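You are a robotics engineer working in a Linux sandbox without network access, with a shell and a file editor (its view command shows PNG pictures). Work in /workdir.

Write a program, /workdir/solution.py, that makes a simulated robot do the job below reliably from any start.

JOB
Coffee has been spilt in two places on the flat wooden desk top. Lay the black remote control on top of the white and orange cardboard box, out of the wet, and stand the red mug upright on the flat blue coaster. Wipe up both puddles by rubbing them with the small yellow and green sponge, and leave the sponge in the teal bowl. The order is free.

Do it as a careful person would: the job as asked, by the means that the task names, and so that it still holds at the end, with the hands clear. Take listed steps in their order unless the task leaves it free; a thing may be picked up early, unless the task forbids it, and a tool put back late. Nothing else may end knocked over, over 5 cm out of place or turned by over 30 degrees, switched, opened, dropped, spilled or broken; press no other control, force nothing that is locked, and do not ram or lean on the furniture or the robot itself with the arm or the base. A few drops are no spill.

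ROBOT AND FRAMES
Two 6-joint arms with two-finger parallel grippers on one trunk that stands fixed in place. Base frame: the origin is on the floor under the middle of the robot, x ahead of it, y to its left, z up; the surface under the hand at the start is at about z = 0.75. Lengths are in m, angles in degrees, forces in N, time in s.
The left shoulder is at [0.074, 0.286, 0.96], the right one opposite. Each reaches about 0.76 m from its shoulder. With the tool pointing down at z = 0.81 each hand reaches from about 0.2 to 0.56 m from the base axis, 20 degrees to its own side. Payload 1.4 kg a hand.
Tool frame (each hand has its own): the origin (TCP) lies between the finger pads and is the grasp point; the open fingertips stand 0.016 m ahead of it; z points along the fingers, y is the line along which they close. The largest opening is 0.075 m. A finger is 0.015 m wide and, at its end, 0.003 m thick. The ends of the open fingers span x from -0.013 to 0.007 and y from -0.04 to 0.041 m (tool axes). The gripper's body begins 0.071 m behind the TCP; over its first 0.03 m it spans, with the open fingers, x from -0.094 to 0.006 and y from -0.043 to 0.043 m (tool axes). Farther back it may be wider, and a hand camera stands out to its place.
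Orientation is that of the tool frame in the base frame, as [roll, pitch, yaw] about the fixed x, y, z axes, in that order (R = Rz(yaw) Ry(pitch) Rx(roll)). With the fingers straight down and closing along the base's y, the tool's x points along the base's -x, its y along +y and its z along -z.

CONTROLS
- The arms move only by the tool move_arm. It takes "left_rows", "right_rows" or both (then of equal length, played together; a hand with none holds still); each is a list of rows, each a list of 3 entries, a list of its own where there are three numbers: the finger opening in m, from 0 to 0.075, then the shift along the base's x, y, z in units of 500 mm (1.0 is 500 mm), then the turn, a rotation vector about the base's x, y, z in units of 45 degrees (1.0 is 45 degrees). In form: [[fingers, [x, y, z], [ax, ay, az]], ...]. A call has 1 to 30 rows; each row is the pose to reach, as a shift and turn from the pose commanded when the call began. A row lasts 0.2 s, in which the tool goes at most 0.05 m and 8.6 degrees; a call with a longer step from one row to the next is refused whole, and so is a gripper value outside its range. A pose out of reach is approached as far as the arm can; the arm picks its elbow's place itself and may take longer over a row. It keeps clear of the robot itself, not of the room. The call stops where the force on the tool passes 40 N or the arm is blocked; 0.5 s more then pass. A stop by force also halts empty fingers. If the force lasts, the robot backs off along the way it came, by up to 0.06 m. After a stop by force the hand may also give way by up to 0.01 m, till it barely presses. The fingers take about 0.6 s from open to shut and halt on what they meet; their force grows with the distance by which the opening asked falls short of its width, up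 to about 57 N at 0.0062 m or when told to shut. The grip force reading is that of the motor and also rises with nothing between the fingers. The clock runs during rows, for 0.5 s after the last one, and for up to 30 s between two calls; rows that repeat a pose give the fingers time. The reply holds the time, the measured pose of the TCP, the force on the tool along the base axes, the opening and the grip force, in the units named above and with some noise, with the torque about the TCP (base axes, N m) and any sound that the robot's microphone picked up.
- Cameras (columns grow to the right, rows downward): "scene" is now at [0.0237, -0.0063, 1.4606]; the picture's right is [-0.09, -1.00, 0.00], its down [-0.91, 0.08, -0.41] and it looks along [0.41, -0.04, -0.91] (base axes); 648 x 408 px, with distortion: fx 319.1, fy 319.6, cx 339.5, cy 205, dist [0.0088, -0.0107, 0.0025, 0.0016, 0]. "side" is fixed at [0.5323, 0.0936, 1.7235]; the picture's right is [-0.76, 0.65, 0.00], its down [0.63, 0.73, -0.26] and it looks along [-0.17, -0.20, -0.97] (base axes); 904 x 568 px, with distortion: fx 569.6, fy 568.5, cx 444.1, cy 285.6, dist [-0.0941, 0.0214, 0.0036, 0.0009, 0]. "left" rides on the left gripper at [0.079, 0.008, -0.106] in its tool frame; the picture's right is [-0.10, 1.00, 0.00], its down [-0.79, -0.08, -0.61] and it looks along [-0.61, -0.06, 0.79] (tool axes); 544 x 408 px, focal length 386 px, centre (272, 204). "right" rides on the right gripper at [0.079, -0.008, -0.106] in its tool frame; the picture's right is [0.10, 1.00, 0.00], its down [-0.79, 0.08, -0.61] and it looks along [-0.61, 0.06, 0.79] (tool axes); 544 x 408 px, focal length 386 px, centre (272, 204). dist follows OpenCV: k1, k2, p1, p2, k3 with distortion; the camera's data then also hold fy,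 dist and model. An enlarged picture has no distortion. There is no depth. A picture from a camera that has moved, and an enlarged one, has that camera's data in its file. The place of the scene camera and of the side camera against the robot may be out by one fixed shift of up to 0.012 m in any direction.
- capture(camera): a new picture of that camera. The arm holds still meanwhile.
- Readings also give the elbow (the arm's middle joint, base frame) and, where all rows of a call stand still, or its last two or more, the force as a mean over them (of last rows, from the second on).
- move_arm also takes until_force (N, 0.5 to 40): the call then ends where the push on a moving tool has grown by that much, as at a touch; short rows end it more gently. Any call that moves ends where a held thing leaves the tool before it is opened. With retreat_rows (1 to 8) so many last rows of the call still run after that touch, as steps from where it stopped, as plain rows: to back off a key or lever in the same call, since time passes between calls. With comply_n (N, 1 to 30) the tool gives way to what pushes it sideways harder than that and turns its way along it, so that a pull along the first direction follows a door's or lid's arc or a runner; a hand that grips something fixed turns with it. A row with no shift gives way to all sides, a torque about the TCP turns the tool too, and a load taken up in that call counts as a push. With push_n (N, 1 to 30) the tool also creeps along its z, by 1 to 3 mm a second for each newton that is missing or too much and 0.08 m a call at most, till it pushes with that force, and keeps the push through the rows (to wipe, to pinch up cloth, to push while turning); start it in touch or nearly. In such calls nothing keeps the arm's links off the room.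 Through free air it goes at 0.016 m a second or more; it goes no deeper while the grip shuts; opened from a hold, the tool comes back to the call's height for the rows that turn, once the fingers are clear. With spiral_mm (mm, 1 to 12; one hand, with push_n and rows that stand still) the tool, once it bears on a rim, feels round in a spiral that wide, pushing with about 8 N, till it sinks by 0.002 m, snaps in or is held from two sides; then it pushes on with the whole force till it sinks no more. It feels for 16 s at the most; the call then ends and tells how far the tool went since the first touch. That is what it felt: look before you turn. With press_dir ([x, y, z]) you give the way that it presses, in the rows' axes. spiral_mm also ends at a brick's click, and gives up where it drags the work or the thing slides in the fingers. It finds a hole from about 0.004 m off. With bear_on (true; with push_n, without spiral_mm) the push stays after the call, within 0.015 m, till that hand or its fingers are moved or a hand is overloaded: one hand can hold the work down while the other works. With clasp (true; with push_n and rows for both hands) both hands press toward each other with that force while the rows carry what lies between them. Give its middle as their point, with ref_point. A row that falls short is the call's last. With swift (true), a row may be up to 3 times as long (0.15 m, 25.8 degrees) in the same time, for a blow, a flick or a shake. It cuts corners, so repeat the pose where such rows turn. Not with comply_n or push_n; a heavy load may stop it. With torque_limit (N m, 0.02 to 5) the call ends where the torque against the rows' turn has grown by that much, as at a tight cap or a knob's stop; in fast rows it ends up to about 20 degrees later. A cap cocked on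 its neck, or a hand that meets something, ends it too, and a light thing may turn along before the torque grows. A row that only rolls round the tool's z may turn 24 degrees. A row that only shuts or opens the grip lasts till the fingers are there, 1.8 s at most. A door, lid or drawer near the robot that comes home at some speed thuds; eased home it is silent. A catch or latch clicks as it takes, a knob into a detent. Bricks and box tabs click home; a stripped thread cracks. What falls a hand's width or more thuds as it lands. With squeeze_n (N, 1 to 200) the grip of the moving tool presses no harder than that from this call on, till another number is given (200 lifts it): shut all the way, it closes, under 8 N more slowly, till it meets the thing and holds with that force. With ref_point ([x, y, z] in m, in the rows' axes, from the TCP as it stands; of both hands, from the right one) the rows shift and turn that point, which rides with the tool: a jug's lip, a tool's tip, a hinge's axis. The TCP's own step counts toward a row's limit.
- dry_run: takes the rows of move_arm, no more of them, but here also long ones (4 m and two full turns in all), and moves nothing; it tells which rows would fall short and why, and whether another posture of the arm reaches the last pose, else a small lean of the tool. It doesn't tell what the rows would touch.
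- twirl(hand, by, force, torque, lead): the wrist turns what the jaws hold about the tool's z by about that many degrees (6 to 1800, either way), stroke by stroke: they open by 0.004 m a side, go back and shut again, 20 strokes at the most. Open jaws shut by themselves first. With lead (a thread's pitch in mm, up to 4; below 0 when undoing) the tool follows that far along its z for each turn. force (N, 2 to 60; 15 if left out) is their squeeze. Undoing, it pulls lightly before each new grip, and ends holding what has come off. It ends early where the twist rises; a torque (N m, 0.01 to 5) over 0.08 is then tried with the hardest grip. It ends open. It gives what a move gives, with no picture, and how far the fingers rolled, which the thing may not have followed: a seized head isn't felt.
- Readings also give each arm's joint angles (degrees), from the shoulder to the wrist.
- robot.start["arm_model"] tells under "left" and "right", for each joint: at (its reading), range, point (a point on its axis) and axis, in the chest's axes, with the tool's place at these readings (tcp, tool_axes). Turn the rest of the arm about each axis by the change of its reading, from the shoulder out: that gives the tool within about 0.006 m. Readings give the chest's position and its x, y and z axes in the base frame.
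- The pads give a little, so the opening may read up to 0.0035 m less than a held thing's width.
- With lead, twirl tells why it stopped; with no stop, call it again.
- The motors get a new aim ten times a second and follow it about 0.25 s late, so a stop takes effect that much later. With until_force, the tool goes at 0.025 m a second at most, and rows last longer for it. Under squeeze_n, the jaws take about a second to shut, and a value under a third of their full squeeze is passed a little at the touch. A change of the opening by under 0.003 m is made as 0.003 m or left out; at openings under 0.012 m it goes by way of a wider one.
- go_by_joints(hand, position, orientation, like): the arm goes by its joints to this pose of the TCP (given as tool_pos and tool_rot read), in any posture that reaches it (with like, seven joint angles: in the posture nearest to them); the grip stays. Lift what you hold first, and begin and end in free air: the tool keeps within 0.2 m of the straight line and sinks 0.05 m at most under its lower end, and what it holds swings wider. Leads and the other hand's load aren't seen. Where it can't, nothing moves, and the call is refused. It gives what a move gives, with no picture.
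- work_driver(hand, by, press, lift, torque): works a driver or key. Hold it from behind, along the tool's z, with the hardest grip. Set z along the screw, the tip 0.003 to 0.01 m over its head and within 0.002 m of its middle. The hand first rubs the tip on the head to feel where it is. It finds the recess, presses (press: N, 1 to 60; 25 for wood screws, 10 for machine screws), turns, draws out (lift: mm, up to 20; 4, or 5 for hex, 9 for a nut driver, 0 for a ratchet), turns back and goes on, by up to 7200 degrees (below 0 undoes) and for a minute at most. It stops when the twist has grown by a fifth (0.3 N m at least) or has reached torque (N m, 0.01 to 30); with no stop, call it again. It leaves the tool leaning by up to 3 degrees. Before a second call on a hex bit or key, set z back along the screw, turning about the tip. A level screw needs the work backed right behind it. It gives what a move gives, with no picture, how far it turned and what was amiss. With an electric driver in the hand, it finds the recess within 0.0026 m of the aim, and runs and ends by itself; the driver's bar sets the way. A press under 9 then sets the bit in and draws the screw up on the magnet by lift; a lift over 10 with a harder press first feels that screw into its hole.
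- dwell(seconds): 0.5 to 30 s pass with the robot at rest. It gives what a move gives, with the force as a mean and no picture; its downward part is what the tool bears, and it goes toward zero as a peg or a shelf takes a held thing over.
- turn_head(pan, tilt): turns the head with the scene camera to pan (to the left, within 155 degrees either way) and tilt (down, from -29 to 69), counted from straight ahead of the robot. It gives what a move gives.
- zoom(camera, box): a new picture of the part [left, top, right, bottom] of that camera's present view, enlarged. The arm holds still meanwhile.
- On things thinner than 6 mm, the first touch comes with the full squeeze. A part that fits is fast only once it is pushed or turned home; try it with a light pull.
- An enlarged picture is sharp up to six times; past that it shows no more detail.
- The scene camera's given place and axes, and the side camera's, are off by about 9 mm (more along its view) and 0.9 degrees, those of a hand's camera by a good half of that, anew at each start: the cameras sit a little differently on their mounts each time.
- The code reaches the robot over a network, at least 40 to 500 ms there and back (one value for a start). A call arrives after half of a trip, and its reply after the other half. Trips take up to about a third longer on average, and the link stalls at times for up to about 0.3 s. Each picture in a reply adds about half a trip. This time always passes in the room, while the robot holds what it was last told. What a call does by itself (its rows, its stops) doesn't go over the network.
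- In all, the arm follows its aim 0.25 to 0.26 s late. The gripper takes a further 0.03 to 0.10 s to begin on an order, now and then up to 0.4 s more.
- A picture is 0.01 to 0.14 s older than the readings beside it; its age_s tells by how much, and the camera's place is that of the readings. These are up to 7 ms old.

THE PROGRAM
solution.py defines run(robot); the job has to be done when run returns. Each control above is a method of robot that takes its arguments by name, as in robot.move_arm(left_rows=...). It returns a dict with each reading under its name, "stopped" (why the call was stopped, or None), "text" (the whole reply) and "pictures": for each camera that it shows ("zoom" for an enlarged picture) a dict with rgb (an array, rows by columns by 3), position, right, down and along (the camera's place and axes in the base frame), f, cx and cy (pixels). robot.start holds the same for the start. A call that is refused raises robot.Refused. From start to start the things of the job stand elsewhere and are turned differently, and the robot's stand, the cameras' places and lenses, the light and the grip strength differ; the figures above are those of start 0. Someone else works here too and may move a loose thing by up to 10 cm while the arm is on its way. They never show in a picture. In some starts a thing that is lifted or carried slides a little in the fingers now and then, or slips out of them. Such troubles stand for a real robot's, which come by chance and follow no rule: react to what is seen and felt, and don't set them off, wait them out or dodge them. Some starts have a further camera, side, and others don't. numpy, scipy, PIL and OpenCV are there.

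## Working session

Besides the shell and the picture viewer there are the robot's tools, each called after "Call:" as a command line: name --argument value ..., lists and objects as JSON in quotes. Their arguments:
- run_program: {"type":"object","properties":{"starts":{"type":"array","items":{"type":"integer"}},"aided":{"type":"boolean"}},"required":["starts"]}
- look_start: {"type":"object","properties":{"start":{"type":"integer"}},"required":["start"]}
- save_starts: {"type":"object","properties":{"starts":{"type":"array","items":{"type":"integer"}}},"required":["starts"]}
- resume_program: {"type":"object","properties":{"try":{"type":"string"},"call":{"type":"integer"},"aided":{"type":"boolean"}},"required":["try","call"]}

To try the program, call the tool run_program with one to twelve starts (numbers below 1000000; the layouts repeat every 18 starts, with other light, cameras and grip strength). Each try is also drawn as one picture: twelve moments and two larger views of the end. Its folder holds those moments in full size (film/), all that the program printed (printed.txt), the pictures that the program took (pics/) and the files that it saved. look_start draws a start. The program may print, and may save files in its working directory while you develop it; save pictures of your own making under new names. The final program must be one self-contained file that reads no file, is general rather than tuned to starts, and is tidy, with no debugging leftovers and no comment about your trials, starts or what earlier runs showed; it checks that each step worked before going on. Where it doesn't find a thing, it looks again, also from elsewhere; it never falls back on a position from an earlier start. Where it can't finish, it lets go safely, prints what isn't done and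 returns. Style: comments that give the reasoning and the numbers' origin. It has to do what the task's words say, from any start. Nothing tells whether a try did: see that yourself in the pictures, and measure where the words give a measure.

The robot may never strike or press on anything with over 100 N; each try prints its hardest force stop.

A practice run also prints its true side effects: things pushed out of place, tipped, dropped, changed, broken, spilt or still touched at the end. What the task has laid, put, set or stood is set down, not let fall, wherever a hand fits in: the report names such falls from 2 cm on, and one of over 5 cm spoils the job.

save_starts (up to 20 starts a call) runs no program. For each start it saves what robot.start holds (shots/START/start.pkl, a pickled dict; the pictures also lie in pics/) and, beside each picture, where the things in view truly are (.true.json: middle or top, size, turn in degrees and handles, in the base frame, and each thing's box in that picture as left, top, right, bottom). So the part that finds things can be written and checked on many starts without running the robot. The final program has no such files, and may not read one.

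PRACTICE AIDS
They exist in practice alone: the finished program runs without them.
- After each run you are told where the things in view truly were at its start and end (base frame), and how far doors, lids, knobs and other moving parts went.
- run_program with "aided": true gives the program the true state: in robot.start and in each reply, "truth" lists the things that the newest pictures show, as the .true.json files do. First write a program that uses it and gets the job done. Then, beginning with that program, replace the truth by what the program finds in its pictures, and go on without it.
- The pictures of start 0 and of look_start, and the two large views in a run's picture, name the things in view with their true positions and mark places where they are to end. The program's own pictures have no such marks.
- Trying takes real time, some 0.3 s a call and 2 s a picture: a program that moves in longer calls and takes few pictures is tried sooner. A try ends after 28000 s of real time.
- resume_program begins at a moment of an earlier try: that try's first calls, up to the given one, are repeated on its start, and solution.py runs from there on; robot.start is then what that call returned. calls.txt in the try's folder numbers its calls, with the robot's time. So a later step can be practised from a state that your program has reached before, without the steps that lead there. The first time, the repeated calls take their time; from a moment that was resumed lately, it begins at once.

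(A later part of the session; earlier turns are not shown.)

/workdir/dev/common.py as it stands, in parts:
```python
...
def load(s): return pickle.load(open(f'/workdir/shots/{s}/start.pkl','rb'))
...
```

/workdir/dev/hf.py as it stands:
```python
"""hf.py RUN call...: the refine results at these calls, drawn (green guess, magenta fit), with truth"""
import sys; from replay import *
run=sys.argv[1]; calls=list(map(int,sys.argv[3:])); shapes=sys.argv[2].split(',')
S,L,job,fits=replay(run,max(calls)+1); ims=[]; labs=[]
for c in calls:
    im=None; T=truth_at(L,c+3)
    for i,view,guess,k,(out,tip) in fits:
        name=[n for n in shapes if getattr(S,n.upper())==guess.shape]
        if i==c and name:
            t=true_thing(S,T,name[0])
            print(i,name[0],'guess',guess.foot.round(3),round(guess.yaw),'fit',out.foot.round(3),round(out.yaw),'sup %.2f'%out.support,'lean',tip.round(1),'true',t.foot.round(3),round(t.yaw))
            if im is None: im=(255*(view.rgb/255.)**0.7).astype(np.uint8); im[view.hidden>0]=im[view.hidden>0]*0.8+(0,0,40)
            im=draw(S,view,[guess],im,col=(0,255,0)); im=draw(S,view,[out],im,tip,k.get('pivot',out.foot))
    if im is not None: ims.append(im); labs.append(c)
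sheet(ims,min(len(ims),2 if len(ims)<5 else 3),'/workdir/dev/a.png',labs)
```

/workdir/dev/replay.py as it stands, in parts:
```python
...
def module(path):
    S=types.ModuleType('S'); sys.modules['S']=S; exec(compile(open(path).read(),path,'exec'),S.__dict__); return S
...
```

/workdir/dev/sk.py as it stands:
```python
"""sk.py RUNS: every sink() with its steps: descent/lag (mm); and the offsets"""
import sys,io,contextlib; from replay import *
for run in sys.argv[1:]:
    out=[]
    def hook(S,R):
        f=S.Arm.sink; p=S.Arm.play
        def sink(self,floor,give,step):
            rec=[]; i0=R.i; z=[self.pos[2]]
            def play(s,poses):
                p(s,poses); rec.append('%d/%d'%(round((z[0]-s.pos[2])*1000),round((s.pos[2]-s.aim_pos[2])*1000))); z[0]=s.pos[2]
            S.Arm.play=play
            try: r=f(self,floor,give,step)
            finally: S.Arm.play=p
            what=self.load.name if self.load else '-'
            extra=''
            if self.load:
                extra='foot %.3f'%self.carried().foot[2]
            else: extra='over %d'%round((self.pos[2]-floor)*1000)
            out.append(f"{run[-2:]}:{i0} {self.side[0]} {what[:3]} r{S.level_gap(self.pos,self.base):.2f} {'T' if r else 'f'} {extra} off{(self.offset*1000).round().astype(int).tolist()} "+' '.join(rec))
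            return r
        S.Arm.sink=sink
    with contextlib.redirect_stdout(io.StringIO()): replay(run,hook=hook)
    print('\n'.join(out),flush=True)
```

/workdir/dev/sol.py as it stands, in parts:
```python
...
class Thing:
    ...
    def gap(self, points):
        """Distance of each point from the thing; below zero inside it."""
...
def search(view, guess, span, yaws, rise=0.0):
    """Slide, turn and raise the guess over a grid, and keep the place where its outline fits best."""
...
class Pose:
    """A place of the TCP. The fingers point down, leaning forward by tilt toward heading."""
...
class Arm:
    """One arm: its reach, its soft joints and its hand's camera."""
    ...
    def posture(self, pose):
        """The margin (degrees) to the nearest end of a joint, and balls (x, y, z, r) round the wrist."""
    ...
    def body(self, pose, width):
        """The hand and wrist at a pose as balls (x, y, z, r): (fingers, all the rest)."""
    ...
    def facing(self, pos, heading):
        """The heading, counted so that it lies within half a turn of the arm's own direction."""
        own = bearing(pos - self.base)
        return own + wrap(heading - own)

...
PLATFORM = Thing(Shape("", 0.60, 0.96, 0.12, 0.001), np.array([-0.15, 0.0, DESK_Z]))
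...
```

```bash
cd /workdir/dev && cat > t26.py <<'E'
from replay import *
import re,types
S=module('/workdir/dev/sol.py')
st=pickle.load(open('/workdir/runs/015_start43/log.pkl','rb'))[0][2]
R=types.SimpleNamespace(start=st); arms={s:S.Arm(R,s) for s in('left','right')}
D=pickle.load(open('/workdir/runs/016_start43/body.pkl','rb'))
xs=np.arange(0.40,0.165,-0.008); rows=[]
for side,y,z,h,t,text in D:
    a=arms[side]; m=re.search(r'fall short: row (\d+).*?\(row \d+: ([^;]*);',text)
    if not m: continue
    k=int(m.group(1))-1; why=m.group(2)
    if k==0: continue
    p=S.Pose(np.array([xs[k]+0.004,y,z]),a.facing(np.array([xs[k],y,z]),h),t)
    f,r=a.body(p,.06); b=np.vstack([f,r]); g=S.PLATFORM.gap(b[:,:3])-b[:,3]
    j=g.argmin()
    rows.append((why,side,p.pos,round(p.heading),round(t),round(a.posture(p)[0],1),round(g.min()*1000),j-64,b[j].round(3)))
import collections; print(collections.Counter(r[0] for r in rows))
B=[r for r in rows if r[5]>0]
for r in sorted(B,key=lambda r:-r[6])[:70]: print(r[0][:28],*r[1:])
print(len(B),np.percentile([r[6] for r in B],[0,10,50,90,100]))
E
python t26.py
```

```text
Counter({"the arm would meet the robot's body": 256, 'joint 6 at its end (1 is at the shoulder)': 22, 'joint 3 at its end (1 is at the shoulder)': 2})
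the arm would meet the robot left [0.228  0.272  0.9144] -10 13 0.1 75 -63 [0.22  0.24  0.897 0.   ]
the arm would meet the robot left [0.236  0.2141 0.8031] -77 44 1.1 27 0 [0.182 0.261 0.853 0.005]
the arm would meet the robot left [0.228  0.0963 0.7741] -131 38 15.0 27 -33 [0.177 0.116 0.858 0.   ]
the arm would meet the robot right [ 0.22   -0.0172  0.7766] 123 49 31.6 27 -1 [ 0.177 -0.044  0.863  0.   ]
the arm would meet the robot right [ 0.228  -0.1243  0.7928] 90 7 15.7 27 -3 [ 0.177 -0.137  0.847  0.   ]
the arm would meet the robot right [ 0.228  -0.0719  0.7705] 94 53 15.4 27 -1 [ 0.177 -0.08   0.856  0.   ]
the arm would meet the robot right [ 0.236  -0.2141  0.7906] 101 13 2.3 26 -1 [ 0.176 -0.173  0.859  0.   ]
the arm would meet the robot left [0.228  0.1955 0.771 ] -82 10 12.2 25 -35 [0.175 0.203 0.824 0.   ]
the arm would meet the robot right [ 0.228  -0.1372  0.7653] 107 40 13.7 25 -1 [ 0.175 -0.138  0.85   0.   ]
the arm would meet the robot right [ 0.236  -0.0987  0.8318] 77 54 7.7 24 1 [ 0.179 -0.152  0.872  0.005]
the arm would meet the robot left [ 0.228  -0.0421  0.7777] -72 16 37.4 23 -35 [ 0.173 -0.038  0.829  0.   ]
the arm would meet the robot left [0.244  0.0925 0.7982] -127 14 17.0 23 -33 [0.173 0.082 0.867 0.   ]
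the arm would meet the robot right [ 0.228  -0.1087  0.7977] 82 27 16.1 23 -3 [ 0.173 -0.132  0.844  0.   ]
the arm would meet the robot right [ 0.228  -0.1577  0.7934] 71 17 13.4 23 -3 [ 0.173 -0.162  0.844  0.   ]
the arm would meet the robot left [0.228  0.0936 0.7785] -75 24 19.7 22 -35 [0.172 0.108 0.826 0.   ]
the arm would meet the robot right [0.228  0.0107 0.8092] 84 54 22.7 22 -3 [ 0.172 -0.031  0.837  0.   ]
the arm would meet the robot left [0.212  0.1105 0.8194] -104 55 9.8 21 -37 [0.168 0.127 0.881 0.   ]
the arm would meet the robot left [0.308  0.3116 0.7801] -6 24 15.2 21 7 [0.188 0.332 0.854 0.017]
the arm would meet the robot left [0.236  0.0405 0.7902] -131 23 24.7 21 -33 [0.171 0.044 0.866 0.   ]
the arm would meet the robot right [ 0.228  -0.1445  0.7733] 81 48 6.1 21 -3 [ 0.171 -0.181  0.806  0.   ]
the arm would meet the robot right [ 0.26   -0.0309  0.7793] 135 12 29.8 21 3 [ 0.176 -0.007  0.873  0.005]
the arm would meet the robot left [0.22   0.1294 0.822 ] -95 11 9.7 20 -37 [0.17  0.095 0.87  0.   ]
the arm would meet the robot right [0.26   0.0359 0.7706] 128 7 31.7 20 3 [0.175 0.075 0.858 0.005]
the arm would meet the robot right [0.204  0.0215 0.7892] 136 55 31.1 20 -29 [0.17  0.009 0.784 0.   ]
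the arm would meet the robot right [ 0.228  -0.0978  0.7852] 138 28 13.2 20 -1 [ 0.17  -0.114  0.865  0.   ]
the arm would meet the robot right [ 0.316  -0.1629  0.7745] -20 36 22.5 20 7 [ 0.187 -0.125  0.822  0.017]
the arm would meet the robot right [ 0.204  -0.0301  0.8059] 135 50 19.8 20 -29 [ 0.17  -0.042  0.799  0.   ]
the arm would meet the robot left [0.308  0.285  0.7737] 8 25 15.2 19 7 [0.186 0.275 0.846 0.017]
the arm would meet the robot right [ 0.276  -0.3324  0.778 ] 36 21 11.7 19 7 [ 0.186 -0.408  0.858  0.017]
the arm would meet the robot right [ 0.228  -0.1828  0.7761] 76 37 3.1 19 1 [ 0.174 -0.222  0.833  0.005]
the arm would meet the robot right [0.212  0.004  0.7846] 116 55 30.8 19 -1 [ 0.169 -0.024  0.87   0.   ]
the arm would meet the robot right [0.284  0.0315 0.8009] 39 33 43.7 19 7 [ 0.186 -0.058  0.854  0.017]
the arm would meet the robot right [0.22   0.0069 0.7902] 117 41 34.6 19 -1 [ 0.168 -0.003  0.875  0.   ]
the arm would meet the robot left [ 0.204  -0.0342  0.8469] -142 28 33.6 18 -49 [ 0.168 -0.017  0.868  0.   ]
the arm would meet the robot left [ 0.212  -0.0433  0.8415] -98 55 31.4 18 -35 [0.168 0.012 0.869 0.   ]
the arm would meet the robot left [ 0.212  -0.0433  0.812 ] -103 56 32.6 18 -37 [ 0.168 -0.026  0.873  0.   ]
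the arm would meet the robot left [ 0.284  -0.0364  0.794 ] -40 39 41.6 18 7 [0.185 0.058 0.833 0.017]
the arm would meet the robot left [0.316  0.1364 0.7793] -11 37 21.7 18 7 [0.185 0.17  0.823 0.017]
the arm would meet the robot left [0.212  0.1561 0.8121] -34 14 7.9 18 -35 [0.168 0.124 0.864 0.   ]
the arm would meet the robot left [0.204  0.1005 0.8616] -132 30 7.1 18 -53 [0.168 0.111 0.871 0.   ]
the arm would meet the robot left [0.316  0.3079 0.8071] -20 55 0.3 18 7 [0.185 0.364 0.807 0.017]
the arm would meet the robot left [0.292  0.0446 0.7704] 43 44 7.8 18 7 [ 0.185 -0.045  0.798  0.017]
the arm would meet the robot left [0.308  0.0507 0.7822] 15 27 35.4 18 7 [0.185 0.025 0.849 0.017]
the arm would meet the robot right [ 0.268  -0.3385  0.7661] -52 27 8.0 18 7 [ 0.185 -0.244  0.833  0.017]
the arm would meet the robot right [ 0.204  -0.1385  0.8716] 119 22 1.8 18 -25 [ 0.168 -0.142  0.869  0.   ]
the arm would meet the robot right [ 0.204  -0.0514  0.8002] 127 55 18.3 18 -29 [ 0.168 -0.058  0.795  0.   ]
the arm would meet the robot right [ 0.22   -0.0316  0.8119] 108 29 28.4 18 -5 [ 0.168 -0.025  0.87   0.   ]
the arm would meet the robot right [0.204  0.0166 0.8648] 101 34 31.5 18 -21 [0.167 0.026 0.876 0.   ]
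the arm would meet the robot left [0.244  0.1085 0.7659] -54 18 22.8 17 7 [0.184 0.206 0.851 0.017]
the arm would meet the robot left [0.212  0.0987 0.8389] -95 12 12.5 17 -41 [0.166 0.071 0.876 0.   ]
the arm would meet the robot left [0.204  0.0211 0.8622] -101 15 25.0 17 -53 [0.167 0.009 0.867 0.   ]
the arm would meet the robot right [ 0.212  -0.1223  0.8082] 126 38 4.7 17 -5 [ 0.167 -0.14   0.869  0.   ]
the arm would meet the robot right [ 0.284  -0.2124  0.7713] -43 30 16.0 17 7 [ 0.184 -0.131  0.833  0.017]
the arm would meet the robot right [ 0.316  -0.1379  0.7786] -3 33 24.1 17 7 [ 0.184 -0.138  0.832  0.017]
the arm would meet the robot left [ 0.268  -0.0226  0.7774] -38 19 38.5 16 7 [0.183 0.054 0.862 0.017]
the arm would meet the robot left [0.212  0.0733 0.8446] -65 18 17.6 16 -39 [0.162 0.07  0.881 0.   ]
the arm would meet the robot left [0.204  0.0049 0.8512] -125 34 23.9 16 -49 [0.166 0.012 0.874 0.   ]
the arm would meet the robot left [0.236  0.1489 0.793 ] -65 47 1.8 16 7 [0.183 0.28  0.814 0.017]
the arm would meet the robot left [0.204  0.037  0.8421] -45 10 24.3 16 -39 [0.162 0.013 0.88  0.   ]
the arm would meet the robot right [0.204  0.0461 0.8383] 133 35 33.9 16 -13 [0.166 0.031 0.873 0.   ]
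the arm would meet the robot right [0.204  0.0478 0.8443] 107 42 37.5 16 -17 [0.166 0.049 0.869 0.   ]
the arm would meet the robot right [ 0.22   -0.0699  0.8376] 80 37 16.2 16 -3 [ 0.163 -0.099  0.878  0.   ]
the arm would meet the robot right [ 0.22   -0.0953  0.7997] 54 11 20.2 16 7 [ 0.166 -0.182  0.899  0.017]
the arm would meet the robot right [ 0.292  -0.0879  0.8027] -43 50 7.4 16 7 [0.183 0.003 0.815 0.017]
the arm would meet the robot right [ 0.324  -0.1738  0.8143] 5 55 8.0 16 7 [ 0.183 -0.194  0.815  0.017]
the arm would meet the robot right [ 0.212  -0.0122  0.8334] 116 26 25.7 16 -9 [ 0.164 -0.012  0.877  0.   ]
the arm would meet the robot right [ 0.284  -0.2142  0.8282] 41 45 2.7 16 7 [ 0.183 -0.312  0.853  0.017]
the arm would meet the robot right [ 0.292  -0.2161  0.7884] 35 44 4.7 16 7 [ 0.183 -0.304  0.817  0.017]
the arm would meet the robot right [ 0.212  -0.144   0.8345] -54 13 1.1 16 -39 [ 0.166 -0.16   0.872  0.   ]
the arm would meet the robot right [ 0.292  -0.1203  0.7681] 13 19 28.7 16 7 [ 0.183 -0.155  0.853  0.017]
156 [-12.    2.5  15.   21.5  75. ]
```

```bash
cd /workdir/dev && cat ../runs/015_start38/printed.txt | grep -v STOP; python tl.py 015_start38 9 75 | cut -c1-200 | grep -v " z:scene$"
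```

```text
While standing the mug on the coaster: the fingers didn't close properly on the mug.
While standing the mug on the coaster: the fingers didn't close properly on the mug.
All is done.
12 20s l n12 [0.3   0.162 0.922] lag[-4  1  0] h-28 t10 w50.0 g0 F[-2  1 -1] 
14 c:left
15 25s l n11 [0.369 0.167 0.887] lag[1 0 2] h-28 t56 w50.0 g0 F[ 1 -2  2] 
16 c:left
17 26s l n1 [0.363 0.173 0.885] lag[ 2 -1  0] h-28 t56 w50.0 g0 F[ 3 -2 -1] 
18 27s l n1 [0.36  0.174 0.88 ] lag[ 1 -1  3] h-28 t56 w50.0 g0 F[0 0 4] 
19 28s l n1 [0.36  0.175 0.871] lag[0 0 2] h-28 t56 w50.0 g0 F[-1 -1  2] 
20 29s l n1 [0.361 0.174 0.863] lag[ 0 -1  2] h-28 t56 w50.0 g0 F[-1  0  2] 
21 30s l n1 [0.361 0.174 0.855] lag[ 1 -1  2] h-28 t56 w50.0 g0 F[ 0 -1  4] 
22 31s l n1 [0.361 0.174 0.846] lag[ 1 -1  1] h-28 t56 w50.0 g0 F[0 0 4] 
23 32s l n1 [0.361 0.174 0.838] lag[ 1 -1  1] h-28 t56 w50.0 g0 F[2 0 1] 
24 32s l n1 [0.361 0.174 0.834] lag[ 1 -1  2] h-28 t56 w50.0 g0 F[ 0 -1  5] 
25 34s l n2 [0.361 0.172 0.835] lag[ 1 -3  3] h-28 t57 w6.0 g57 F[-1  1  3]  mug[0.323, 0.135, 0.802],174.0,3
26 35s l n2 [0.361 0.173 0.834] lag[ 0 -1  3] h-28 t57 w41.0 g0 F[-1  1  1]  mug[0.323, 0.132, 0.8],175.0,0
27 36s l n3 [0.358 0.174 0.881] lag[-3  0 -4] h-28 t55 w41.0 g0 F[ 0  0 -4] 
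28 40s l n14 [0.239 0.427 0.999] lag[-1 -3 -1] h30 t1 w75.0 g0 F[-2 -2 -2] 
30 47s l n13 [0.29  0.187 0.918] lag[0 2 0] h-44 t10 w50.0 g0 F[0 0 1] 
32 c:left
33 53s l n11 [0.367 0.163 0.886] lag[ 2 -1  3] h-44 t56 w50.0 g0 F[ 0 -1  4] 
34 c:left
35 54s l n1 [0.366 0.172 0.884] lag[ 3 -1  0] h-44 t56 w50.0 g0 F[ 5 -2 -1] 
36 55s l n1 [0.362 0.173 0.878] lag[ 1 -1  2] h-43 t56 w50.0 g0 F[ 1 -1  3] 
37 56s l n1 [0.363 0.173 0.869] lag[ 1 -1  1] h-43 t56 w50.0 g0 F[-3 -1  2] 
38 57s l n1 [0.364 0.172 0.862] lag[ 1 -1  2] h-44 t56 w50.0 g0 F[-1  0  4] 
39 58s l n1 [0.363 0.173 0.853] lag[ 1 -1  2] h-43 t56 w50.0 g0 F[ 1 -1  2] 
40 59s l n1 [0.364 0.172 0.845] lag[ 1 -1  2] h-44 t56 w50.0 g0 F[ 1 -1  2] 
41 60s l n1 [0.363 0.173 0.836] lag[0 0 1] h-44 t56 w50.0 g0 F[ 0 -1  3] 
42 61s l n1 [0.364 0.173 0.834] lag[0 0 1] h-44 t56 w50.0 g0 F[ 0 -1  3] 
43 62s l n2 [0.363 0.17  0.835] lag[-1 -3  2] h-44 t56 w6.2 g57 F[0 1 1]  mug[0.317, 0.145, 0.802],158.0,2
44 64s l n2 [0.363 0.17  0.836] lag[-1 -2  2] h-44 t56 w41.3 g0 F[-1  1  2]  mug[0.317, 0.143, 0.8],158.0,0
45 65s l n3 [0.361 0.172 0.881] lag[-2 -1 -4] h-44 t56 w41.3 g0 F[-1 -2 -4] 
46 69s l n16 [0.24  0.428 1.   ] lag[ 0 -2  0] h30 t0 w75.0 g0 F[-2 -2 -2] 
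48 76s l n15 [0.295 0.202 0.92 ] lag[-2  3 -1] h-54 t10 w50.0 g0 F[ 0  0 -1] 
50 c:left
51 82s l n11 [0.364 0.162 0.885] lag[ 2 -1  2] h-54 t56 w50.0 g0 F[2 0 1] 
52 c:left
53 83s l n1 [0.364 0.167 0.878] lag[-5  1 -5] h-54 t55 w50.0 g0 F[-4  0  1] 
54 84s l n1 [0.37  0.165 0.872] lag[-3  0 -2] h-54 t56 w50.0 g0 F[-5  0  2] 
55 85s l n1 [0.375 0.164 0.869] lag[ 3 -1  3] h-54 t56 w50.0 g0 F[ 0 -1  3] 
56 86s l n1 [0.367 0.166 0.86 ] lag[1 0 1] h-54 t56 w50.0 g0 F[2 0 1] 
57 87s l n1 [0.369 0.166 0.852] lag[1 0 2] h-54 t56 w50.0 g0 F[-2  2  3] 
58 88s l n1 [0.369 0.165 0.844] lag[ 1 -1  2] h-54 t56 w50.0 g0 F[-1  1  3] 
59 89s l n1 [0.369 0.166 0.836] lag[ 2 -1  2] h-54 t56 w50.0 g0 F[0 1 3] 
60 90s l n1 [0.369 0.166 0.833] lag[ 2 -1  2] h-54 t56 w50.0 g0 F[0 0 1] 
61 91s l n2 [0.366 0.164 0.833] lag[-1 -2  2] h-54 t56 w7.7 g56 F[-2  0  2]  mug[0.317, 0.148, 0.802],153.0,2
62 93s l n4 [0.354 0.169 0.863] lag[-12   5 -15] h-53 t53 w7.0 g58 F[ 0  0 -6]  mug[0.308, 0.154, 0.827],155.0,2
63 94s l n1 [0.366 0.166 0.874] lag[-13   6 -20] h-54 t55 w7.0 g57 F[ 0  2 -3]  mug[0.321, 0.152, 0.836],155.0,4
64 z:scene mug[0.322, 0.152, 0.836],154.0,4
65 102s l n20 [0.6   0.21  0.874] lag[-15   2 -19] h32 t55 w7.0 g56 F[-5  1 -3]  mug[0.607, 0.162, 0.84],-120.0,2
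66 103s l n2 [0.602 0.228 0.884] lag[-14   0 -19] h38 t55 w7.0 g57 F[-8  2 -4]  mug[0.614, 0.18, 0.849],-114.0,2
68 106s l n1 [0.604 0.232 0.88 ] lag[-14   1 -17] h39 t55 w7.0 g57 F[-2  0 -1]  mug[0.616, 0.185, 0.846],-114.0,2
69 108s l n1 [0.606 0.231 0.879] lag[-11   0 -13] h39 t56 w7.0 g57 F[-6  2 -1]  mug[0.618, 0.184, 0.845],-114.0,3
70 108s l n1 [0.604 0.232 0.875] lag[-11   0 -12] h39 t56 w7.0 g57 F[ 0  0 -1]  mug[0.616, 0.185, 0.841],-114.0,3
71 109s l n1 [0.602 0.232 0.869] lag[-12   0 -13] h39 t55 w7.0 g57 F[-2  0 -1]  mug[0.614, 0.186, 0.835],-114.0,3
72 110s l n1 [0.603 0.232 0.864] lag[-12   1 -14] h39 t55 w7.0 g57 F[-2 -1 -1]  mug[0.615, 0.186, 0.829],-114.0,2
73 111s l n1 [0.604 0.232 0.859] lag[-12   1 -14] h39 t55 w7.0 g57 F[-1 -1 -1]  mug[0.616, 0.185, 0.824],-114.0,2
74 112s l n1 [0.604 0.232 0.855] lag[-11   1 -12] h39 t56 w7.0 g57 F[ 1 -1  0]  mug[0.616, 0.185, 0.821],-114.0,3
75 113s l n1 [0.604 0.232 0.85 ] lag[-11   1 -13] h39 t56 w7.0 g57 F[0 0 0]  mug[0.616, 0.185, 0.815],-114.0,3
```

```bash
cd /workdir/dev && cat ../runs/015_start21/printed.txt | grep -v STOP; python tl.py 015_start21 9 125 | cut -c1-200 | grep -v " z:scene$"
```

```text
While standing the mug on the coaster: the fingers didn't close properly on the mug.
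While laying the remote on the box: the left hand has met something on its way down.
All is done.
12 21s l n15 [0.291 0.317 0.923] lag[2 2 0] h-56 t10 w50.0 g0 F[2 2 0] 
14 c:left
15 27s l n11 [0.37  0.286 0.884] lag[1 1 3] h-56 t56 w50.0 g0 F[-1 -2  1] 
16 c:left
17 28s l n1 [0.366 0.294 0.881] lag[-2 -1 -1] h-56 t56 w50.0 g0 F[-2 -3  1] 
18 29s l n1 [0.368 0.295 0.874] lag[-2 -1  0] h-56 t55 w50.0 g0 F[-1 -3  1] 
19 30s l n1 [0.372 0.296 0.869] lag[1 1 3] h-56 t56 w50.0 g0 F[0 0 2] 
20 31s l n1 [0.369 0.294 0.86 ] lag[2 0 2] h-56 t56 w50.0 g0 F[-1  1  4] 
21 32s l n1 [0.367 0.294 0.852] lag[1 0 2] h-56 t56 w50.0 g0 F[1 0 3] 
22 33s l n1 [0.368 0.295 0.844] lag[1 1 2] h-56 t56 w50.0 g0 F[-1 -1  2] 
23 34s l n1 [0.37  0.296 0.837] lag[2 2 3] h-56 t56 w50.0 g0 F[ 2 -1  0] 
24 36s l n1 [0.371 0.294 0.836] lag[5 0 6] h-56 t56 w50.0 g0 F[1 1 3] 
25 37s l n1 [0.371 0.294 0.836] lag[ 8 -1  9] h-56 t57 w50.0 g0 F[0 0 4] 
26 38s l n1 [0.371 0.293 0.836] lag[11 -2 13] h-57 t58 w50.0 g0 F[ 1 -2  4] 
27 39s l n2 [0.368 0.292 0.835] lag[ 8 -4 11] h-57 t59 w6.5 g60 F[ 0 -1  4]  mug[0.336, 0.257, 0.803],-79.0,4
28 40s l n2 [0.368 0.292 0.83 ] lag[ 0 -2  7] h-56 t57 w41.4 g0 F[-4 -1  4]  mug[0.333, 0.255, 0.8],-79.0,0
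29 42s l n3 [0.366 0.292 0.883] lag[-3 -2 -2] h-56 t57 w41.4 g0 F[-1 -1 -4] 
30 46s l n17 [0.24  0.428 0.999] lag[-1 -2 -1] h29 t0 w74.9 g0 F[-2 -3 -2] 
32 54s l n18 [0.311 0.34  0.918] lag[0 2 0] h-76 t10 w50.0 g0 F[-2  1  0] 
34 c:left
35 60s l n11 [0.364 0.277 0.876] lag[1 0 1] h-76 t55 w50.0 g0 F[2 1 0] 
36 c:left
37 61s l n1 [0.368 0.273 0.875] lag[0 2 0] h-76 t55 w50.0 g0 F[1 2 0] 
38 62s l n1 [0.369 0.272 0.87 ] lag[1 3 2] h-76 t55 w50.0 g0 F[1 1 2] 
39 63s l n1 [0.368 0.271 0.861] lag[1 4 2] h-76 t55 w50.0 g0 F[1 0 3] 
40 64s l n1 [0.368 0.27  0.853] lag[1 3 2] h-76 t55 w50.0 g0 F[ 0 -1  3] 
41 65s l n1 [0.367 0.27  0.845] lag[1 2 1] h-76 t55 w50.0 g0 F[-2  0  3] 
42 66s l n1 [0.369 0.271 0.838] lag[2 2 2] h-76 t55 w50.0 g0 F[-1  1  1] 
43 67s l n1 [0.367 0.271 0.83 ] lag[1 2 1] h-76 t55 w50.0 g0 F[1 0 1] 
44 69s l n2 [0.364 0.271 0.832] lag[-1  2  3] h-76 t56 w9.7 g60 F[-1  1  4]  mug[0.334, 0.255, 0.801],-77.0,1
45 71s l n4 [0.36  0.272 0.866] lag[ -5   1 -11] h-76 t55 w8.3 g60 F[ 0  0 -5]  mug[0.332, 0.254, 0.833],-75.0,5
46 72s l n1 [0.365 0.273 0.875] lag[ -4   4 -12] h-76 t55 w8.3 g60 F[ 0  0 -5]  mug[0.338, 0.256, 0.843],-75.0,6
48 80s l n20 [0.544 0.159 0.916] lag[-14   3 -19] h16 t53 w8.3 g60 F[-8  4 -3]  mug[0.563, 0.122, 0.891],15.0,2 wal[0.663, -0.037, 0.757],None,None
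49 81s l n4 [0.58  0.185 0.88 ] lag[-15   2 -16] h34 t53 w7.9 g60 F[-3  2 -1]  mug[0.611, 0.161, 0.85],35.0,4
51 84s l n1 [0.585 0.184 0.871] lag[-17   3 -20] h34 t53 w7.9 g60 F[-7  4 -2]  mug[0.616, 0.16, 0.84],35.0,3
52 85s l n1 [0.59  0.183 0.867] lag[-16   2 -19] h34 t53 w7.9 g60 F[-5  3 -2]  mug[0.621, 0.159, 0.837],35.0,4
53 86s l n1 [0.593 0.182 0.867] lag[-13   0 -13] h34 t54 w7.9 g60 F[ 0  0 -1]  mug[0.625, 0.158, 0.838],35.0,5
54 87s l n1 [0.59  0.184 0.861] lag[-12   1 -15] h34 t54 w7.6 g60 F[ 2 -2 -1]  mug[0.624, 0.162, 0.832],36.0,7
55 88s l n1 [0.59  0.184 0.859] lag[-12   1 -12] h34 t54 w7.2 g60 F[ 0  0 -2]  mug[0.625, 0.162, 0.83],36.0,7
56 89s l n1 [0.589 0.184 0.852] lag[-12   1 -13] h34 t54 w7.2 g60 F[ 0 -1 -1]  mug[0.624, 0.162, 0.824],36.0,7
57 90s l n1 [0.59  0.184 0.849] lag[-12   1 -12] h34 t54 w7.2 g60 F[ 1  0 -1]  mug[0.624, 0.162, 0.82],36.0,7
58 91s l n1 [0.592 0.183 0.848] lag[-10   0  -8] h34 t54 w7.2 g61 F[-2  1  0]  mug[0.627, 0.161, 0.82],36.0,8
59 92s l n1 [0.594 0.183 0.847] lag[-6 -1 -3] h34 t55 w7.2 g60 F[1 0 2]  mug[0.629, 0.16, 0.821],36.0,9
60 93s l n1 [0.595 0.182 0.847] lag[-1 -2  1] h34 t56 w7.2 g60 F[ 2 -1  3]  mug[0.631, 0.161, 0.822],37.0,10
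61 94s l n1 [0.593 0.183 0.846] lag[ 2 -3  5] h35 t56 w7.2 g60 F[ 4 -2  2]  mug[0.631, 0.161, 0.822],37.0,11
64 99s l n4 [0.574 0.191 0.864] lag[-17   5 -31] h35 t53 w7.2 g60 F[ 0  1 -6]  mug[0.608, 0.171, 0.833],36.0,6
65 101s l n3 [0.568 0.187 0.872] lag[-11   5 -24] h34 t53 w7.2 g60 F[ 5 -3 -3]  mug[0.602, 0.167, 0.841],36.0,6
67 104s l n1 [0.574 0.18  0.875] lag[-14   6 -16] h34 t54 w7.2 g60 F[-5  2  0]  mug[0.608, 0.16, 0.846],36.0,7
68 105s l n1 [0.576 0.18  0.866] lag[-16   6 -19] h34 t53 w7.2 g60 F[-5  3 -3]  mug[0.61, 0.159, 0.836],36.0,6
69 106s l n1 [0.578 0.18  0.863] lag[-16   6 -18] h34 t53 w7.2 g60 F[-8  3 -2]  mug[0.612, 0.158, 0.833],36.0,6
70 107s l n1 [0.58  0.178 0.859] lag[-15   4 -17] h34 t54 w7.2 g60 F[-1  0 -2]  mug[0.614, 0.157, 0.829],36.0,6
71 108s l n1 [0.583 0.178 0.86 ] lag[-11   2 -11] h34 t54 w7.2 g60 F[ 0 -1  0]  mug[0.617, 0.156, 0.831],36.0,7
72 109s l n1 [0.576 0.181 0.85 ] lag[-13   3 -16] h34 t54 w7.2 g60 F[ 3 -2 -2]  mug[0.61, 0.159, 0.82],36.0,7
73 110s l n1 [0.578 0.18  0.849] lag[-13   4 -12] h34 t54 w7.2 g60 F[ 0  0 -2]  mug[0.612, 0.158, 0.82],36.0,7
74 111s l n1 [0.581 0.179 0.848] lag[-11   2  -7] h34 t54 w7.2 g60 F[-4  2  0]  mug[0.616, 0.157, 0.82],36.0,8
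75 112s l n1 [0.582 0.178 0.848] lag[-7  1 -3] h34 t55 w7.2 g60 F[ 0 -2  1]  mug[0.618, 0.156, 0.821],36.0,8
76 113s l n1 [0.584 0.178 0.847] lag[-1 -1  1] h34 t56 w7.2 g60 F[ 3 -4  2]  mug[0.62, 0.155, 0.822],36.0,10
77 114s l n1 [0.583 0.178 0.846] lag[ 3 -3  5] h34 t56 w7.2 g60 F[ 4 -2  3]  mug[0.62, 0.155, 0.822],36.0,11
78 z:scene mug[0.62, 0.156, 0.822],36.0,11
80 117s l n1 [0.583 0.178 0.846] lag[ 0 -1  4] h34 t56 w7.2 g60 F[-4  2  1]  mug[0.62, 0.155, 0.822],36.0,11
81 119s l n2 [0.583 0.178 0.846] lag[ 1 -1  4] h34 t56 w50.0 g0 F[-5  3  1]  mug[0.624, 0.159, 0.814],47.0,0
82 120s l n4 [0.57  0.172 0.877] lag[ -1   2 -10] h34 t55 w50.0 g0 F[ 2 -2 -3] 
83 121s l n1 [0.569 0.172 0.877] lag[ -1   2 -10] h34 t55 w50.0 g0 F[ 1  0 -1] 
84 126s l n18 [0.239 0.431 0.998] lag[-1  1 -2] h30 t0 w74.9 g0 F[-4 -4 -5] 
86 134s l n18 [0.376 0.045 0.877] lag[0 1 2] h1 t10 w65.9 g0 F[-3  3 -1] 
88 c:left
89 139s l n9 [0.477 0.055 0.802] lag[ 1 -2  6] h-2 t25 w65.9 g0 F[-4  2  1] 
90 c:left
91 140s l n1 [0.481 0.053 0.8  ] lag[1 0 3] h-0 t25 w65.9 g0 F[-8  4  2] 
92 141s l n1 [0.483 0.051 0.796] lag[ 4 -2  8] h-0 t26 w65.9 g0 F[1 1 2] 
93 142s l n1 [0.479 0.053 0.786] lag[ 3 -1  6] h-1 t25 w65.9 g0 F[-2  2  1] 
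94 143s l n1 [0.48  0.052 0.78 ] lag[ 4 -2  8] h-0 t26 w65.9 g0 F[-4  3  3] 
95 144s l n1 [0.482 0.05  0.777] lag[ 6 -4 13] h-1 t26 w65.9 g0 F[-1  0  3] 
96 146s l n5 [0.478 0.054 0.877] lag[-2  2 -8] h-1 t24 w65.9 g0 F[ 3 -3 -2] 
97 151s l n19 [0.24  0.43  0.996] lag[ 0  0 -4] h30 t1 w74.9 g0 F[ 0 -1 -2] 
99 159s l n18 [0.402 0.059 0.871] lag[-1  1  2] h1 t10 w65.9 g0 F[-4  3  0] 
101 c:left
102 163s l n6 [0.455 0.055 0.803] lag[ 1 -2  6] h-2 t30 w65.9 g0 F[-3  2  2] 
103 c:left
104 165s l n1 [0.46  0.052 0.799] lag[0 0 3] h-1 t30 w65.9 g0 F[-6  5  1] 
105 166s l n1 [0.46  0.053 0.792] lag[-1  1  4] h-1 t30 w65.9 g0 F[-2  2  1] 
106 167s l n1 [0.461 0.052 0.785] lag[0 0 4] h-1 t30 w65.9 g0 F[-6  4  3] 
107 168s l n1 [0.463 0.05  0.779] lag[ 2 -2  7] h-1 t30 w65.9 g0 F[1 0 1] 
108 169s l n1 [0.462 0.051 0.774] lag[ 4 -3  9] h-1 t31 w65.9 g0 F[0 0 2] 
109 170s l n1 [0.462 0.05  0.769] lag[ 6 -6 12] h-1 t31 w65.9 g0 F[0 0 3] 
110 171s l n1 [0.463 0.048 0.766] lag[  9 -10  17] h-1 t32 w65.9 g0 F[ 1 -3  4]  rem[0.49, 0.048, 0.76],-89.0,0
111 173s l n2 [0.462 0.051 0.762] lag[ 8 -7 13] h-1 t32 w43.2 g60 F[-1  0  4]  rem[0.491, 0.043, 0.76],-87.0,0
112 174s l n5 [0.455 0.056 0.794] lag[ -7   5 -13] h-1 t28 w43.2 g58 F[-1  1 -4]  rem[0.483, 0.049, 0.787],-87.0,4
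113 176s l n1 [0.46  0.052 0.805] lag[ -9   6 -15] h-1 t29 w42.8 g59 F[-1  0 -4]  rem[0.489, 0.045, 0.8],-87.0,2
115 182s l n15 [0.488 0.144 0.871] lag[-3  0  0] h77 t29 w42.8 g58 F[-4  2 -1]  rem[0.49, 0.17, 0.856],-8.0,8
116 z:scene rem[0.491, 0.17, 0.856],-8.0,8
117 185s l n1 [0.485 0.148 0.861] lag[-3 -1 -6] h77 t30 w42.8 g58 F[ 5 -3  0]  rem[0.487, 0.174, 0.845],-8.0,8
118 186s l n1 [0.485 0.148 0.857] lag[-2 -1 -4] h77 t30 w42.8 g58 F[-1 -1 -1]  rem[0.487, 0.174, 0.842],-8.0,8
119 187s l n1 [0.484 0.149 0.853] lag[-2  0 -3] h77 t30 w42.8 g58 F[ 4 -2 -1]  rem[0.487, 0.175, 0.837],-8.0,8
120 188s l n1 [0.484 0.149 0.85 ] lag[-1  0 -1] h77 t29 w42.8 g58 F[ 2 -3  1]  rem[0.487, 0.175, 0.835],-8.0,8
121 189s l n1 [0.484 0.149 0.848] lag[-1  0  2] h77 t29 w42.8 g57 F[ 2 -1  1]  rem[0.487, 0.175, 0.834],-8.0,7
122 190s l n1 [0.484 0.148 0.844] lag[-1  0  3] h77 t29 w42.5 g56 F[-4  1  0]  rem[0.487, 0.175, 0.831],-7.0,6
123 191s l n1 [0.484 0.148 0.842] lag[0 0 6] h77 t29 w42.5 g56 F[ 0 -1  1]  rem[0.487, 0.175, 0.83],-7.0,5
124 192s l n1 [0.485 0.148 0.839] lag[0 0 8] h77 t29 w41.8 g52 F[-1  1  2]  rem[0.488, 0.176, 0.827],-8.0,6
125 193s l n1 [0.485 0.148 0.836] lag[ 1 -1  9] h77 t29 w41.8 g51 F[ 1 -2  3]  rem[0.488, 0.176, 0.825],-8.0,7
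```

```bash
cd /workdir/dev && (python sk.py 015_start24 015_start29 015_start40 015_start52 015_start21 015_start23 > /tmp/sk1.txt 2>&1 &) ; python sk.py 015_start27 015_start34 015_start38 015_start41 015_start43 015_start46 > /tmp/sk2.txt 2>&1; sleep 45; cat /tmp/sk1.txt /tmp/sk2.txt | awk '{n=NF; s=""; for(i=1;i<=10&&i<=n;i++) s=s" "$i; s=s" ..."; for(i=(n-4>10?n-4:11);i<=n;i++) s=s" "$i; print s}' | grep -v " spo " | cut -c1-120
```

```text
 24:17 l - r0.35 f over 1 off[12, -7, 5] ... 8/4 8/3 9/3 7/3 6/4
 24:30 l mug r0.53 T foot 0.772 off[6, -6, 5] ... 5/-11 1/-7 1/-3 1/1 0/6
 24:55 l - r0.59 T over 14 off[21, -14, 2] ... 8/7 6/9 8/9 7/11 1/18
 24:68 l rem r0.47 T foot 0.813 off[21, -14, 2] ... 6/1 5/1 1/5 1/9 0/14
 24:97 r - r0.30 f over 0 off[12, 2, 2] ... 8/3 8/3 8/3 8/3 5/3
 29:17 l - r0.40 f over 0 off[-13, -9, 4] ... 10/4 8/4 8/4 8/3 8/3
 29:35 l - r0.39 f over 0 off[-14, -11, 5] ... 7/4 8/4 8/4 8/4 8/3
 29:48 l mug r0.50 T foot 0.768 off[-20, -9, 5] ... 5/-9 5/-9 2/-6 0/-1 0/4
 29:79 l - r0.58 T over 22 off[-17, -13, -7] ... 8/9 12/5 9/3 3/8 0/16
 29:99 l - r0.58 T over 16 off[-17, -12, -1] ... 7/9 12/5 9/4 4/8 0/16
 29:112 l rem r0.30 T foot 0.813 off[-17, -12, -1] ... 5/0 5/0 3/2 1/6 1/10
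 29:139 r - r0.27 f over -1 off[-15, 11, 8] ... 6/1 9/0 8/0 8/0 9/0
 40:17 l - r0.45 f over 0 off[15, -5, 1] ... 6/5 9/5 8/5 8/5 8/4
 40:30 l mug r0.58 T foot 0.766 off[9, -3, 1] ... 2/-14 1/-10 0/-5 0/0 0/5
 40:59 l - r0.57 T over 13 off[25, -5, -4] ... 9/8 8/9 8/9 6/11 0/19
 40:72 l rem r0.38 T foot 0.814 off[25, -5, -4] ... 5/0 1/4 3/6 2/8 0/13
 40:99 r - r0.30 f over -1 off[8, -8, 2] ... 8/3 8/3 8/3 8/3 4/2
 52:22 l - r0.36 f over 1 off[-23, 9, 2] ... 2/4 10/2 7/2 9/1 6/2
 52:35 l mug r0.63 T foot 0.775 off[-29, 9, 2] ... 1/-16 0/-11 0/-6 0/-2 0/3
 52:51 l mug r0.61 T foot 0.773 off[-46, 4, 2] ... 1/-12 0/-7 0/-2 1/2 0/7
 52:78 l - r0.52 T over 9 off[-31, 12, 5] ... 9/6 8/6 8/6 6/9 1/16
 52:91 l rem r0.42 T foot 0.812 off[-31, 12, 5] ... 5/0 3/2 2/5 2/9 2/12
 52:118 r - r0.39 f over 0 off[-24, 10, -5] ... 5/5 9/4 8/4 8/4 1/4
 21:17 l - r0.31 T over 3 off[15, 9, -4] ... 8/2 7/3 1/6 0/9 0/13
 21:37 l - r0.31 f over -1 off[21, -9, -6] ... 9/2 8/2 8/1 7/2 7/1
 21:50 l mug r0.55 T foot 0.768 off[15, -8, -6] ... 4/-12 1/-8 0/-3 1/1 1/5
 21:66 l mug r0.54 T foot 0.768 off[4, -12, -6] ... 0/-12 1/-7 1/-3 1/1 1/5
 21:91 l - r0.49 T over 35 off[30, 3, -12] ... 3/8 10/6 6/8 3/13
 21:104 l - r0.48 T over 23 off[31, 2, -11] ... 8/4 5/7 6/9 5/12 3/17
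 21:116 l rem r0.45 T foot 0.830 off[31, 2, -11] ... 4/3 2/6 3/8 3/9 0/14
 21:139 r - r0.32 f over 0 off[13, -3, 4] ... 5/3 8/3 8/3 8/2 2/3
 23:17 l - r0.32 f over 0 off[15, 19, 14] ... 5/2 8/2 6/3 9/3 7/3
 23:29 l mug r0.56 T foot 0.768 off[9, 21, 14] ... 6/-13 2/-10 1/-6 0/-1 1/3
 23:45 l mug r0.56 T foot 0.769 off[4, 8, 14] ... 3/-14 1/-10 1/-6 0/-1 0/4
 23:71 l - r0.49 T over 12 off[17, 3, 11] ... 8/7 8/7 9/6 6/7 2/13
 23:84 l rem r0.46 T foot 0.805 off[17, 3, 11] ... 6/-2 3/1 0/5 1/9 1/14
 23:112 r - r0.35 f over -1 off[8, 20, 0] ... 6/3 7/4 8/4 8/4 2/4
 27:17 l - r0.40 f over 0 off[-22, 8, 20] ... 2/5 9/4 9/3 8/3 3/3
 27:29 l mug r0.63 T foot 0.772 off[-28, 9, 20] ... 1/-12 1/-8 0/-3 0/2 1/6
 27:46 l mug r0.62 T foot 0.773 off[-35, 0, 20] ... 1/-12 0/-7 0/-2 0/2 0/7
 27:73 l - r0.53 T over 7 off[-16, -11, 17] ... 8/7 8/7 8/8 8/7 1/15
 27:87 l rem r0.45 T foot 0.808 off[-16, -11, 17] ... 4/-1 4/0 1/4 1/8 0/12
 27:115 r - r0.36 f over 0 off[-17, 7, 4] ... 8/4 9/3 8/3 8/3 3/3
 34:17 l - r0.39 f over 0 off[-3, -5, 4] ... 5/4 9/4 8/3 8/3 4/4
 34:31 l mug r0.62 T foot 0.773 off[-9, -4, 4] ... 3/-13 0/-8 1/-4 0/0 1/4
 34:47 l mug r0.62 T foot 0.773 off[-13, -16, 4] ... 1/-12 1/-8 1/-4 0/1 1/5
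 34:73 l - r0.52 T over 9 off[-10, -10, 5] ... 6/8 10/6 9/5 3/10 0/17
 34:86 l rem r0.43 T foot 0.808 off[-10, -10, 5] ... 6/0 4/1 1/5 1/9 1/13
 34:114 l - r0.42 T over 9 off[-12, -11, 4] ... 8/5 9/5 8/5 2/11 1/18
 34:127 l rem r0.41 T foot 0.806 off[-12, -11, 4] ... 5/0 4/1 2/4 1/8 1/12
 34:154 r - r0.39 f over -1 off[-3, -11, -6] ... 9/3 7/3 8/4 7/4 3/3
 38:17 l - r0.33 f over 1 off[-13, 9, -4] ... 8/2 8/2 9/1 8/1 4/2
 38:35 l - r0.33 f over 0 off[-8, 11, -2] ... 7/2 8/2 8/2 9/1 2/1
 38:53 l - r0.34 f over 0 off[-1, 4, -4] ... 10/1 7/2 8/2 8/2 3/2
 38:67 l mug r0.55 T foot 0.768 off[-7, 5, -4] ... 5/-13 0/-8 0/-3 0/1 0/6
 38:95 l - r0.56 f over -1 off[-4, -10, -6] ... 5/8 9/7 8/7 7/7 2/7
 38:108 l mug r0.55 T foot 0.766 off[-10, -9, -6] ... 6/-14 0/-9 0/-4 0/0 0/5
 38:139 l - r0.52 T over 12 off[-4, -2, -3] ... 8/8 9/7 8/7 3/11 0/19
 38:152 l rem r0.43 T foot 0.815 off[-4, -2, -3] ... 5/2 5/2 2/5 2/9 2/11
 38:179 r - r0.29 f over 0 off[-7, -5, 1] ... 8/3 8/3 8/3 9/2 4/2
 41:17 l - r0.32 f over -1 off[17, -7, 13] ... 6/2 7/4 8/3 8/3 7/2
 41:29 l mug r0.55 T foot 0.773 off[11, -6, 13] ... 4/-13 1/-10 1/-6 0/-1 1/4
 41:54 l - r0.55 f over -1 off[6, -30, 15] ... 4/1 7/2 4/6 4/10 6/9
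 41:66 l mug r0.55 T foot 0.770 off[0, -29, 15] ... 5/-11 2/-8 1/-4 1/0 0/5
 41:93 l - r0.49 T over 13 off[27, -27, 10] ... 9/7 8/7 8/7 8/7 2/13
 41:106 l rem r0.46 T foot 0.806 off[27, -27, 10] ... 0/0 2/3 2/6 1/10 1/14
 41:135 r - r0.35 f over 1 off[17, -10, 1] ... 6/2 6/4 9/3 7/4 3/4
 43:29 l - r0.36 f over -1 off[-19, -13, 3] ... 8/1 9/0 8/1 7/1 2/1
 43:42 l mug r0.53 T foot 0.777 off[-25, -12, 3] ... 1/-13 1/-8 0/-4 0/1 1/5
 43:57 l mug r0.54 T foot 0.777 off[-14, -6, 3] ... 3/-13 0/-8 1/-4 1/0 0/5
 43:81 l - r0.51 T over 18 off[-5, -15, 0] ... 7/2 4/6 15/-1 1/6 0/13
 43:93 l rem r0.40 T foot 0.817 off[-5, -15, 0] ... 4/0 5/0 3/2 1/6 1/11
 43:133 r - r0.26 T over 1 off[-10, -11, -3] ... 1/1 0/3 0/5 0/7 0/9
 43:155 r - r0.26 T over 2 off[-10, -11, -3] ... 0/2 0/4 0/6 0/8 0/10
 43:177 r - r0.26 f over 1 off[-10, -11, -3] ... 9/-6 6/-4 7/-2 9/-4 6/-3
 46:17 l - r0.33 f over 0 off[15, 2, 6] ... 5/3 8/3 8/3 8/3 7/3
 46:29 l mug r0.55 T foot 0.768 off[10, 3, 6] ... 5/-10 3/-9 1/-5 1/0 1/4
 46:54 l - r0.48 T over 14 off[25, 2, 2] ... 5/7 8/7 8/7 9/6 1/13
 46:67 l rem r0.43 T foot 0.813 off[25, 2, 2] ... 6/3 5/3 5/3 1/7 1/11
```

```bash
cd /workdir/dev && python tl.py 015_start21 125 134 | cut -c1-200; python tl.py 015_start21 0 11 | cut -c1-400; python hf.py 015_start21 remote 88 90 101 103
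```

```text
125 193s l n1 [0.485 0.148 0.836] lag[ 1 -1  9] h77 t29 w41.8 g51 F[ 1 -2  3]  rem[0.488, 0.176, 0.825],-8.0,7
126 194s l n1 [0.484 0.148 0.835] lag[ 1 -1 14] h77 t29 w41.8 g52 F[ 3 -2  6] 
127 z:scene
128 197s l n1 [0.485 0.147 0.837] lag[ 1 -1  5] h77 t30 w41.8 g51 F[-8  4  1]  rem[0.489, 0.176, 0.825],-8.0,5
129 198s l n2 [0.485 0.147 0.837] lag[ 1 -1  6] h77 t30 w65.9 g0 F[-3  3  0]  rem[0.489, 0.176, 0.823],-8.0,0
130 200s l n4 [0.48  0.136 0.871] lag[-1  3 -5] h77 t30 w65.9 g0 F[-3  2 -2] 
131 201s l n1 [0.48  0.136 0.878] lag[-2  2 -7] h77 t30 w65.9 g0 F[-6  3 -2] 
132 206s l n17 [0.24  0.43  0.999] lag[-1  0 -1] h30 t0 w74.9 g0 F[-2 -1 -2] 
133 z:scene
134 211s r n11 [ 0.293 -0.202  0.887] lag[ 0  1 -1] h17 t10 w74.9 g0 F[2 0 1] 
0 start rem[0.49, 0.05, 0.76],-90.0,0 box[0.482, 0.183, 0.783],86.0,0 mug[0.352, 0.247, 0.8],-56.0,0 coa[0.61, 0.15, 0.76],-176.0,0 spo[0.361, -0.19, 0.766],None,None bowl[0.505, -0.214, 0.771],7.0,0
1 turn_head
2 c:scene
3 3s l n1 [0.303 0.133 0.981] lag[ 1  0 -1] h-0 t0 w74.9 g0 F[ 4 -2  3] 
4 6s l n13 [0.239 0.429 0.997] lag[-1 -1 -3] h30 t1 w74.9 g0 F[ 0  0 -2] 
5 c:left
6 8s r n1 [ 0.26  -0.08   1.026] lag[-1 -1  0] h0 t0 w74.9 g0 F[-2 -2 -2] 
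7 12s r n14 [ 0.241 -0.431  1.   ] lag[ 1 -1  0] h-30 t0 w74.9 g0 F[ 4 -3  2] 
8 c:right
9 z:scene
10 z:scene
11 z:scene
While standing the mug on the coaster: the fingers didn't close properly on the mug.
While laying the remote on the box: the left hand has met something on its way down.
88 remote guess [0.498 0.067 0.74 ] 1 fit [0.501 0.065 0.74 ] -2 sup 0.98 lean [-1.  -0.8  0. ] true [0.49 0.05 0.75] 0
90 remote guess [0.505 0.061 0.736] -2 fit [0.505 0.06  0.738] 0 sup 0.73 lean [-0.2 -0.   0. ] true [0.49 0.05 0.75] 0
101 remote guess [0.501 0.064 0.734] 1 fit [0.499 0.063 0.741] -2 sup 1.00 lean [-1.4 -1.1  0. ] true [0.49 0.05 0.75] 0
103 remote guess [0.507 0.059 0.737] -2 fit [0.505 0.06  0.739] 0 sup 0.79 lean [-0.3 -0.3  0. ] true [0.49 0.05 0.75] 0
```

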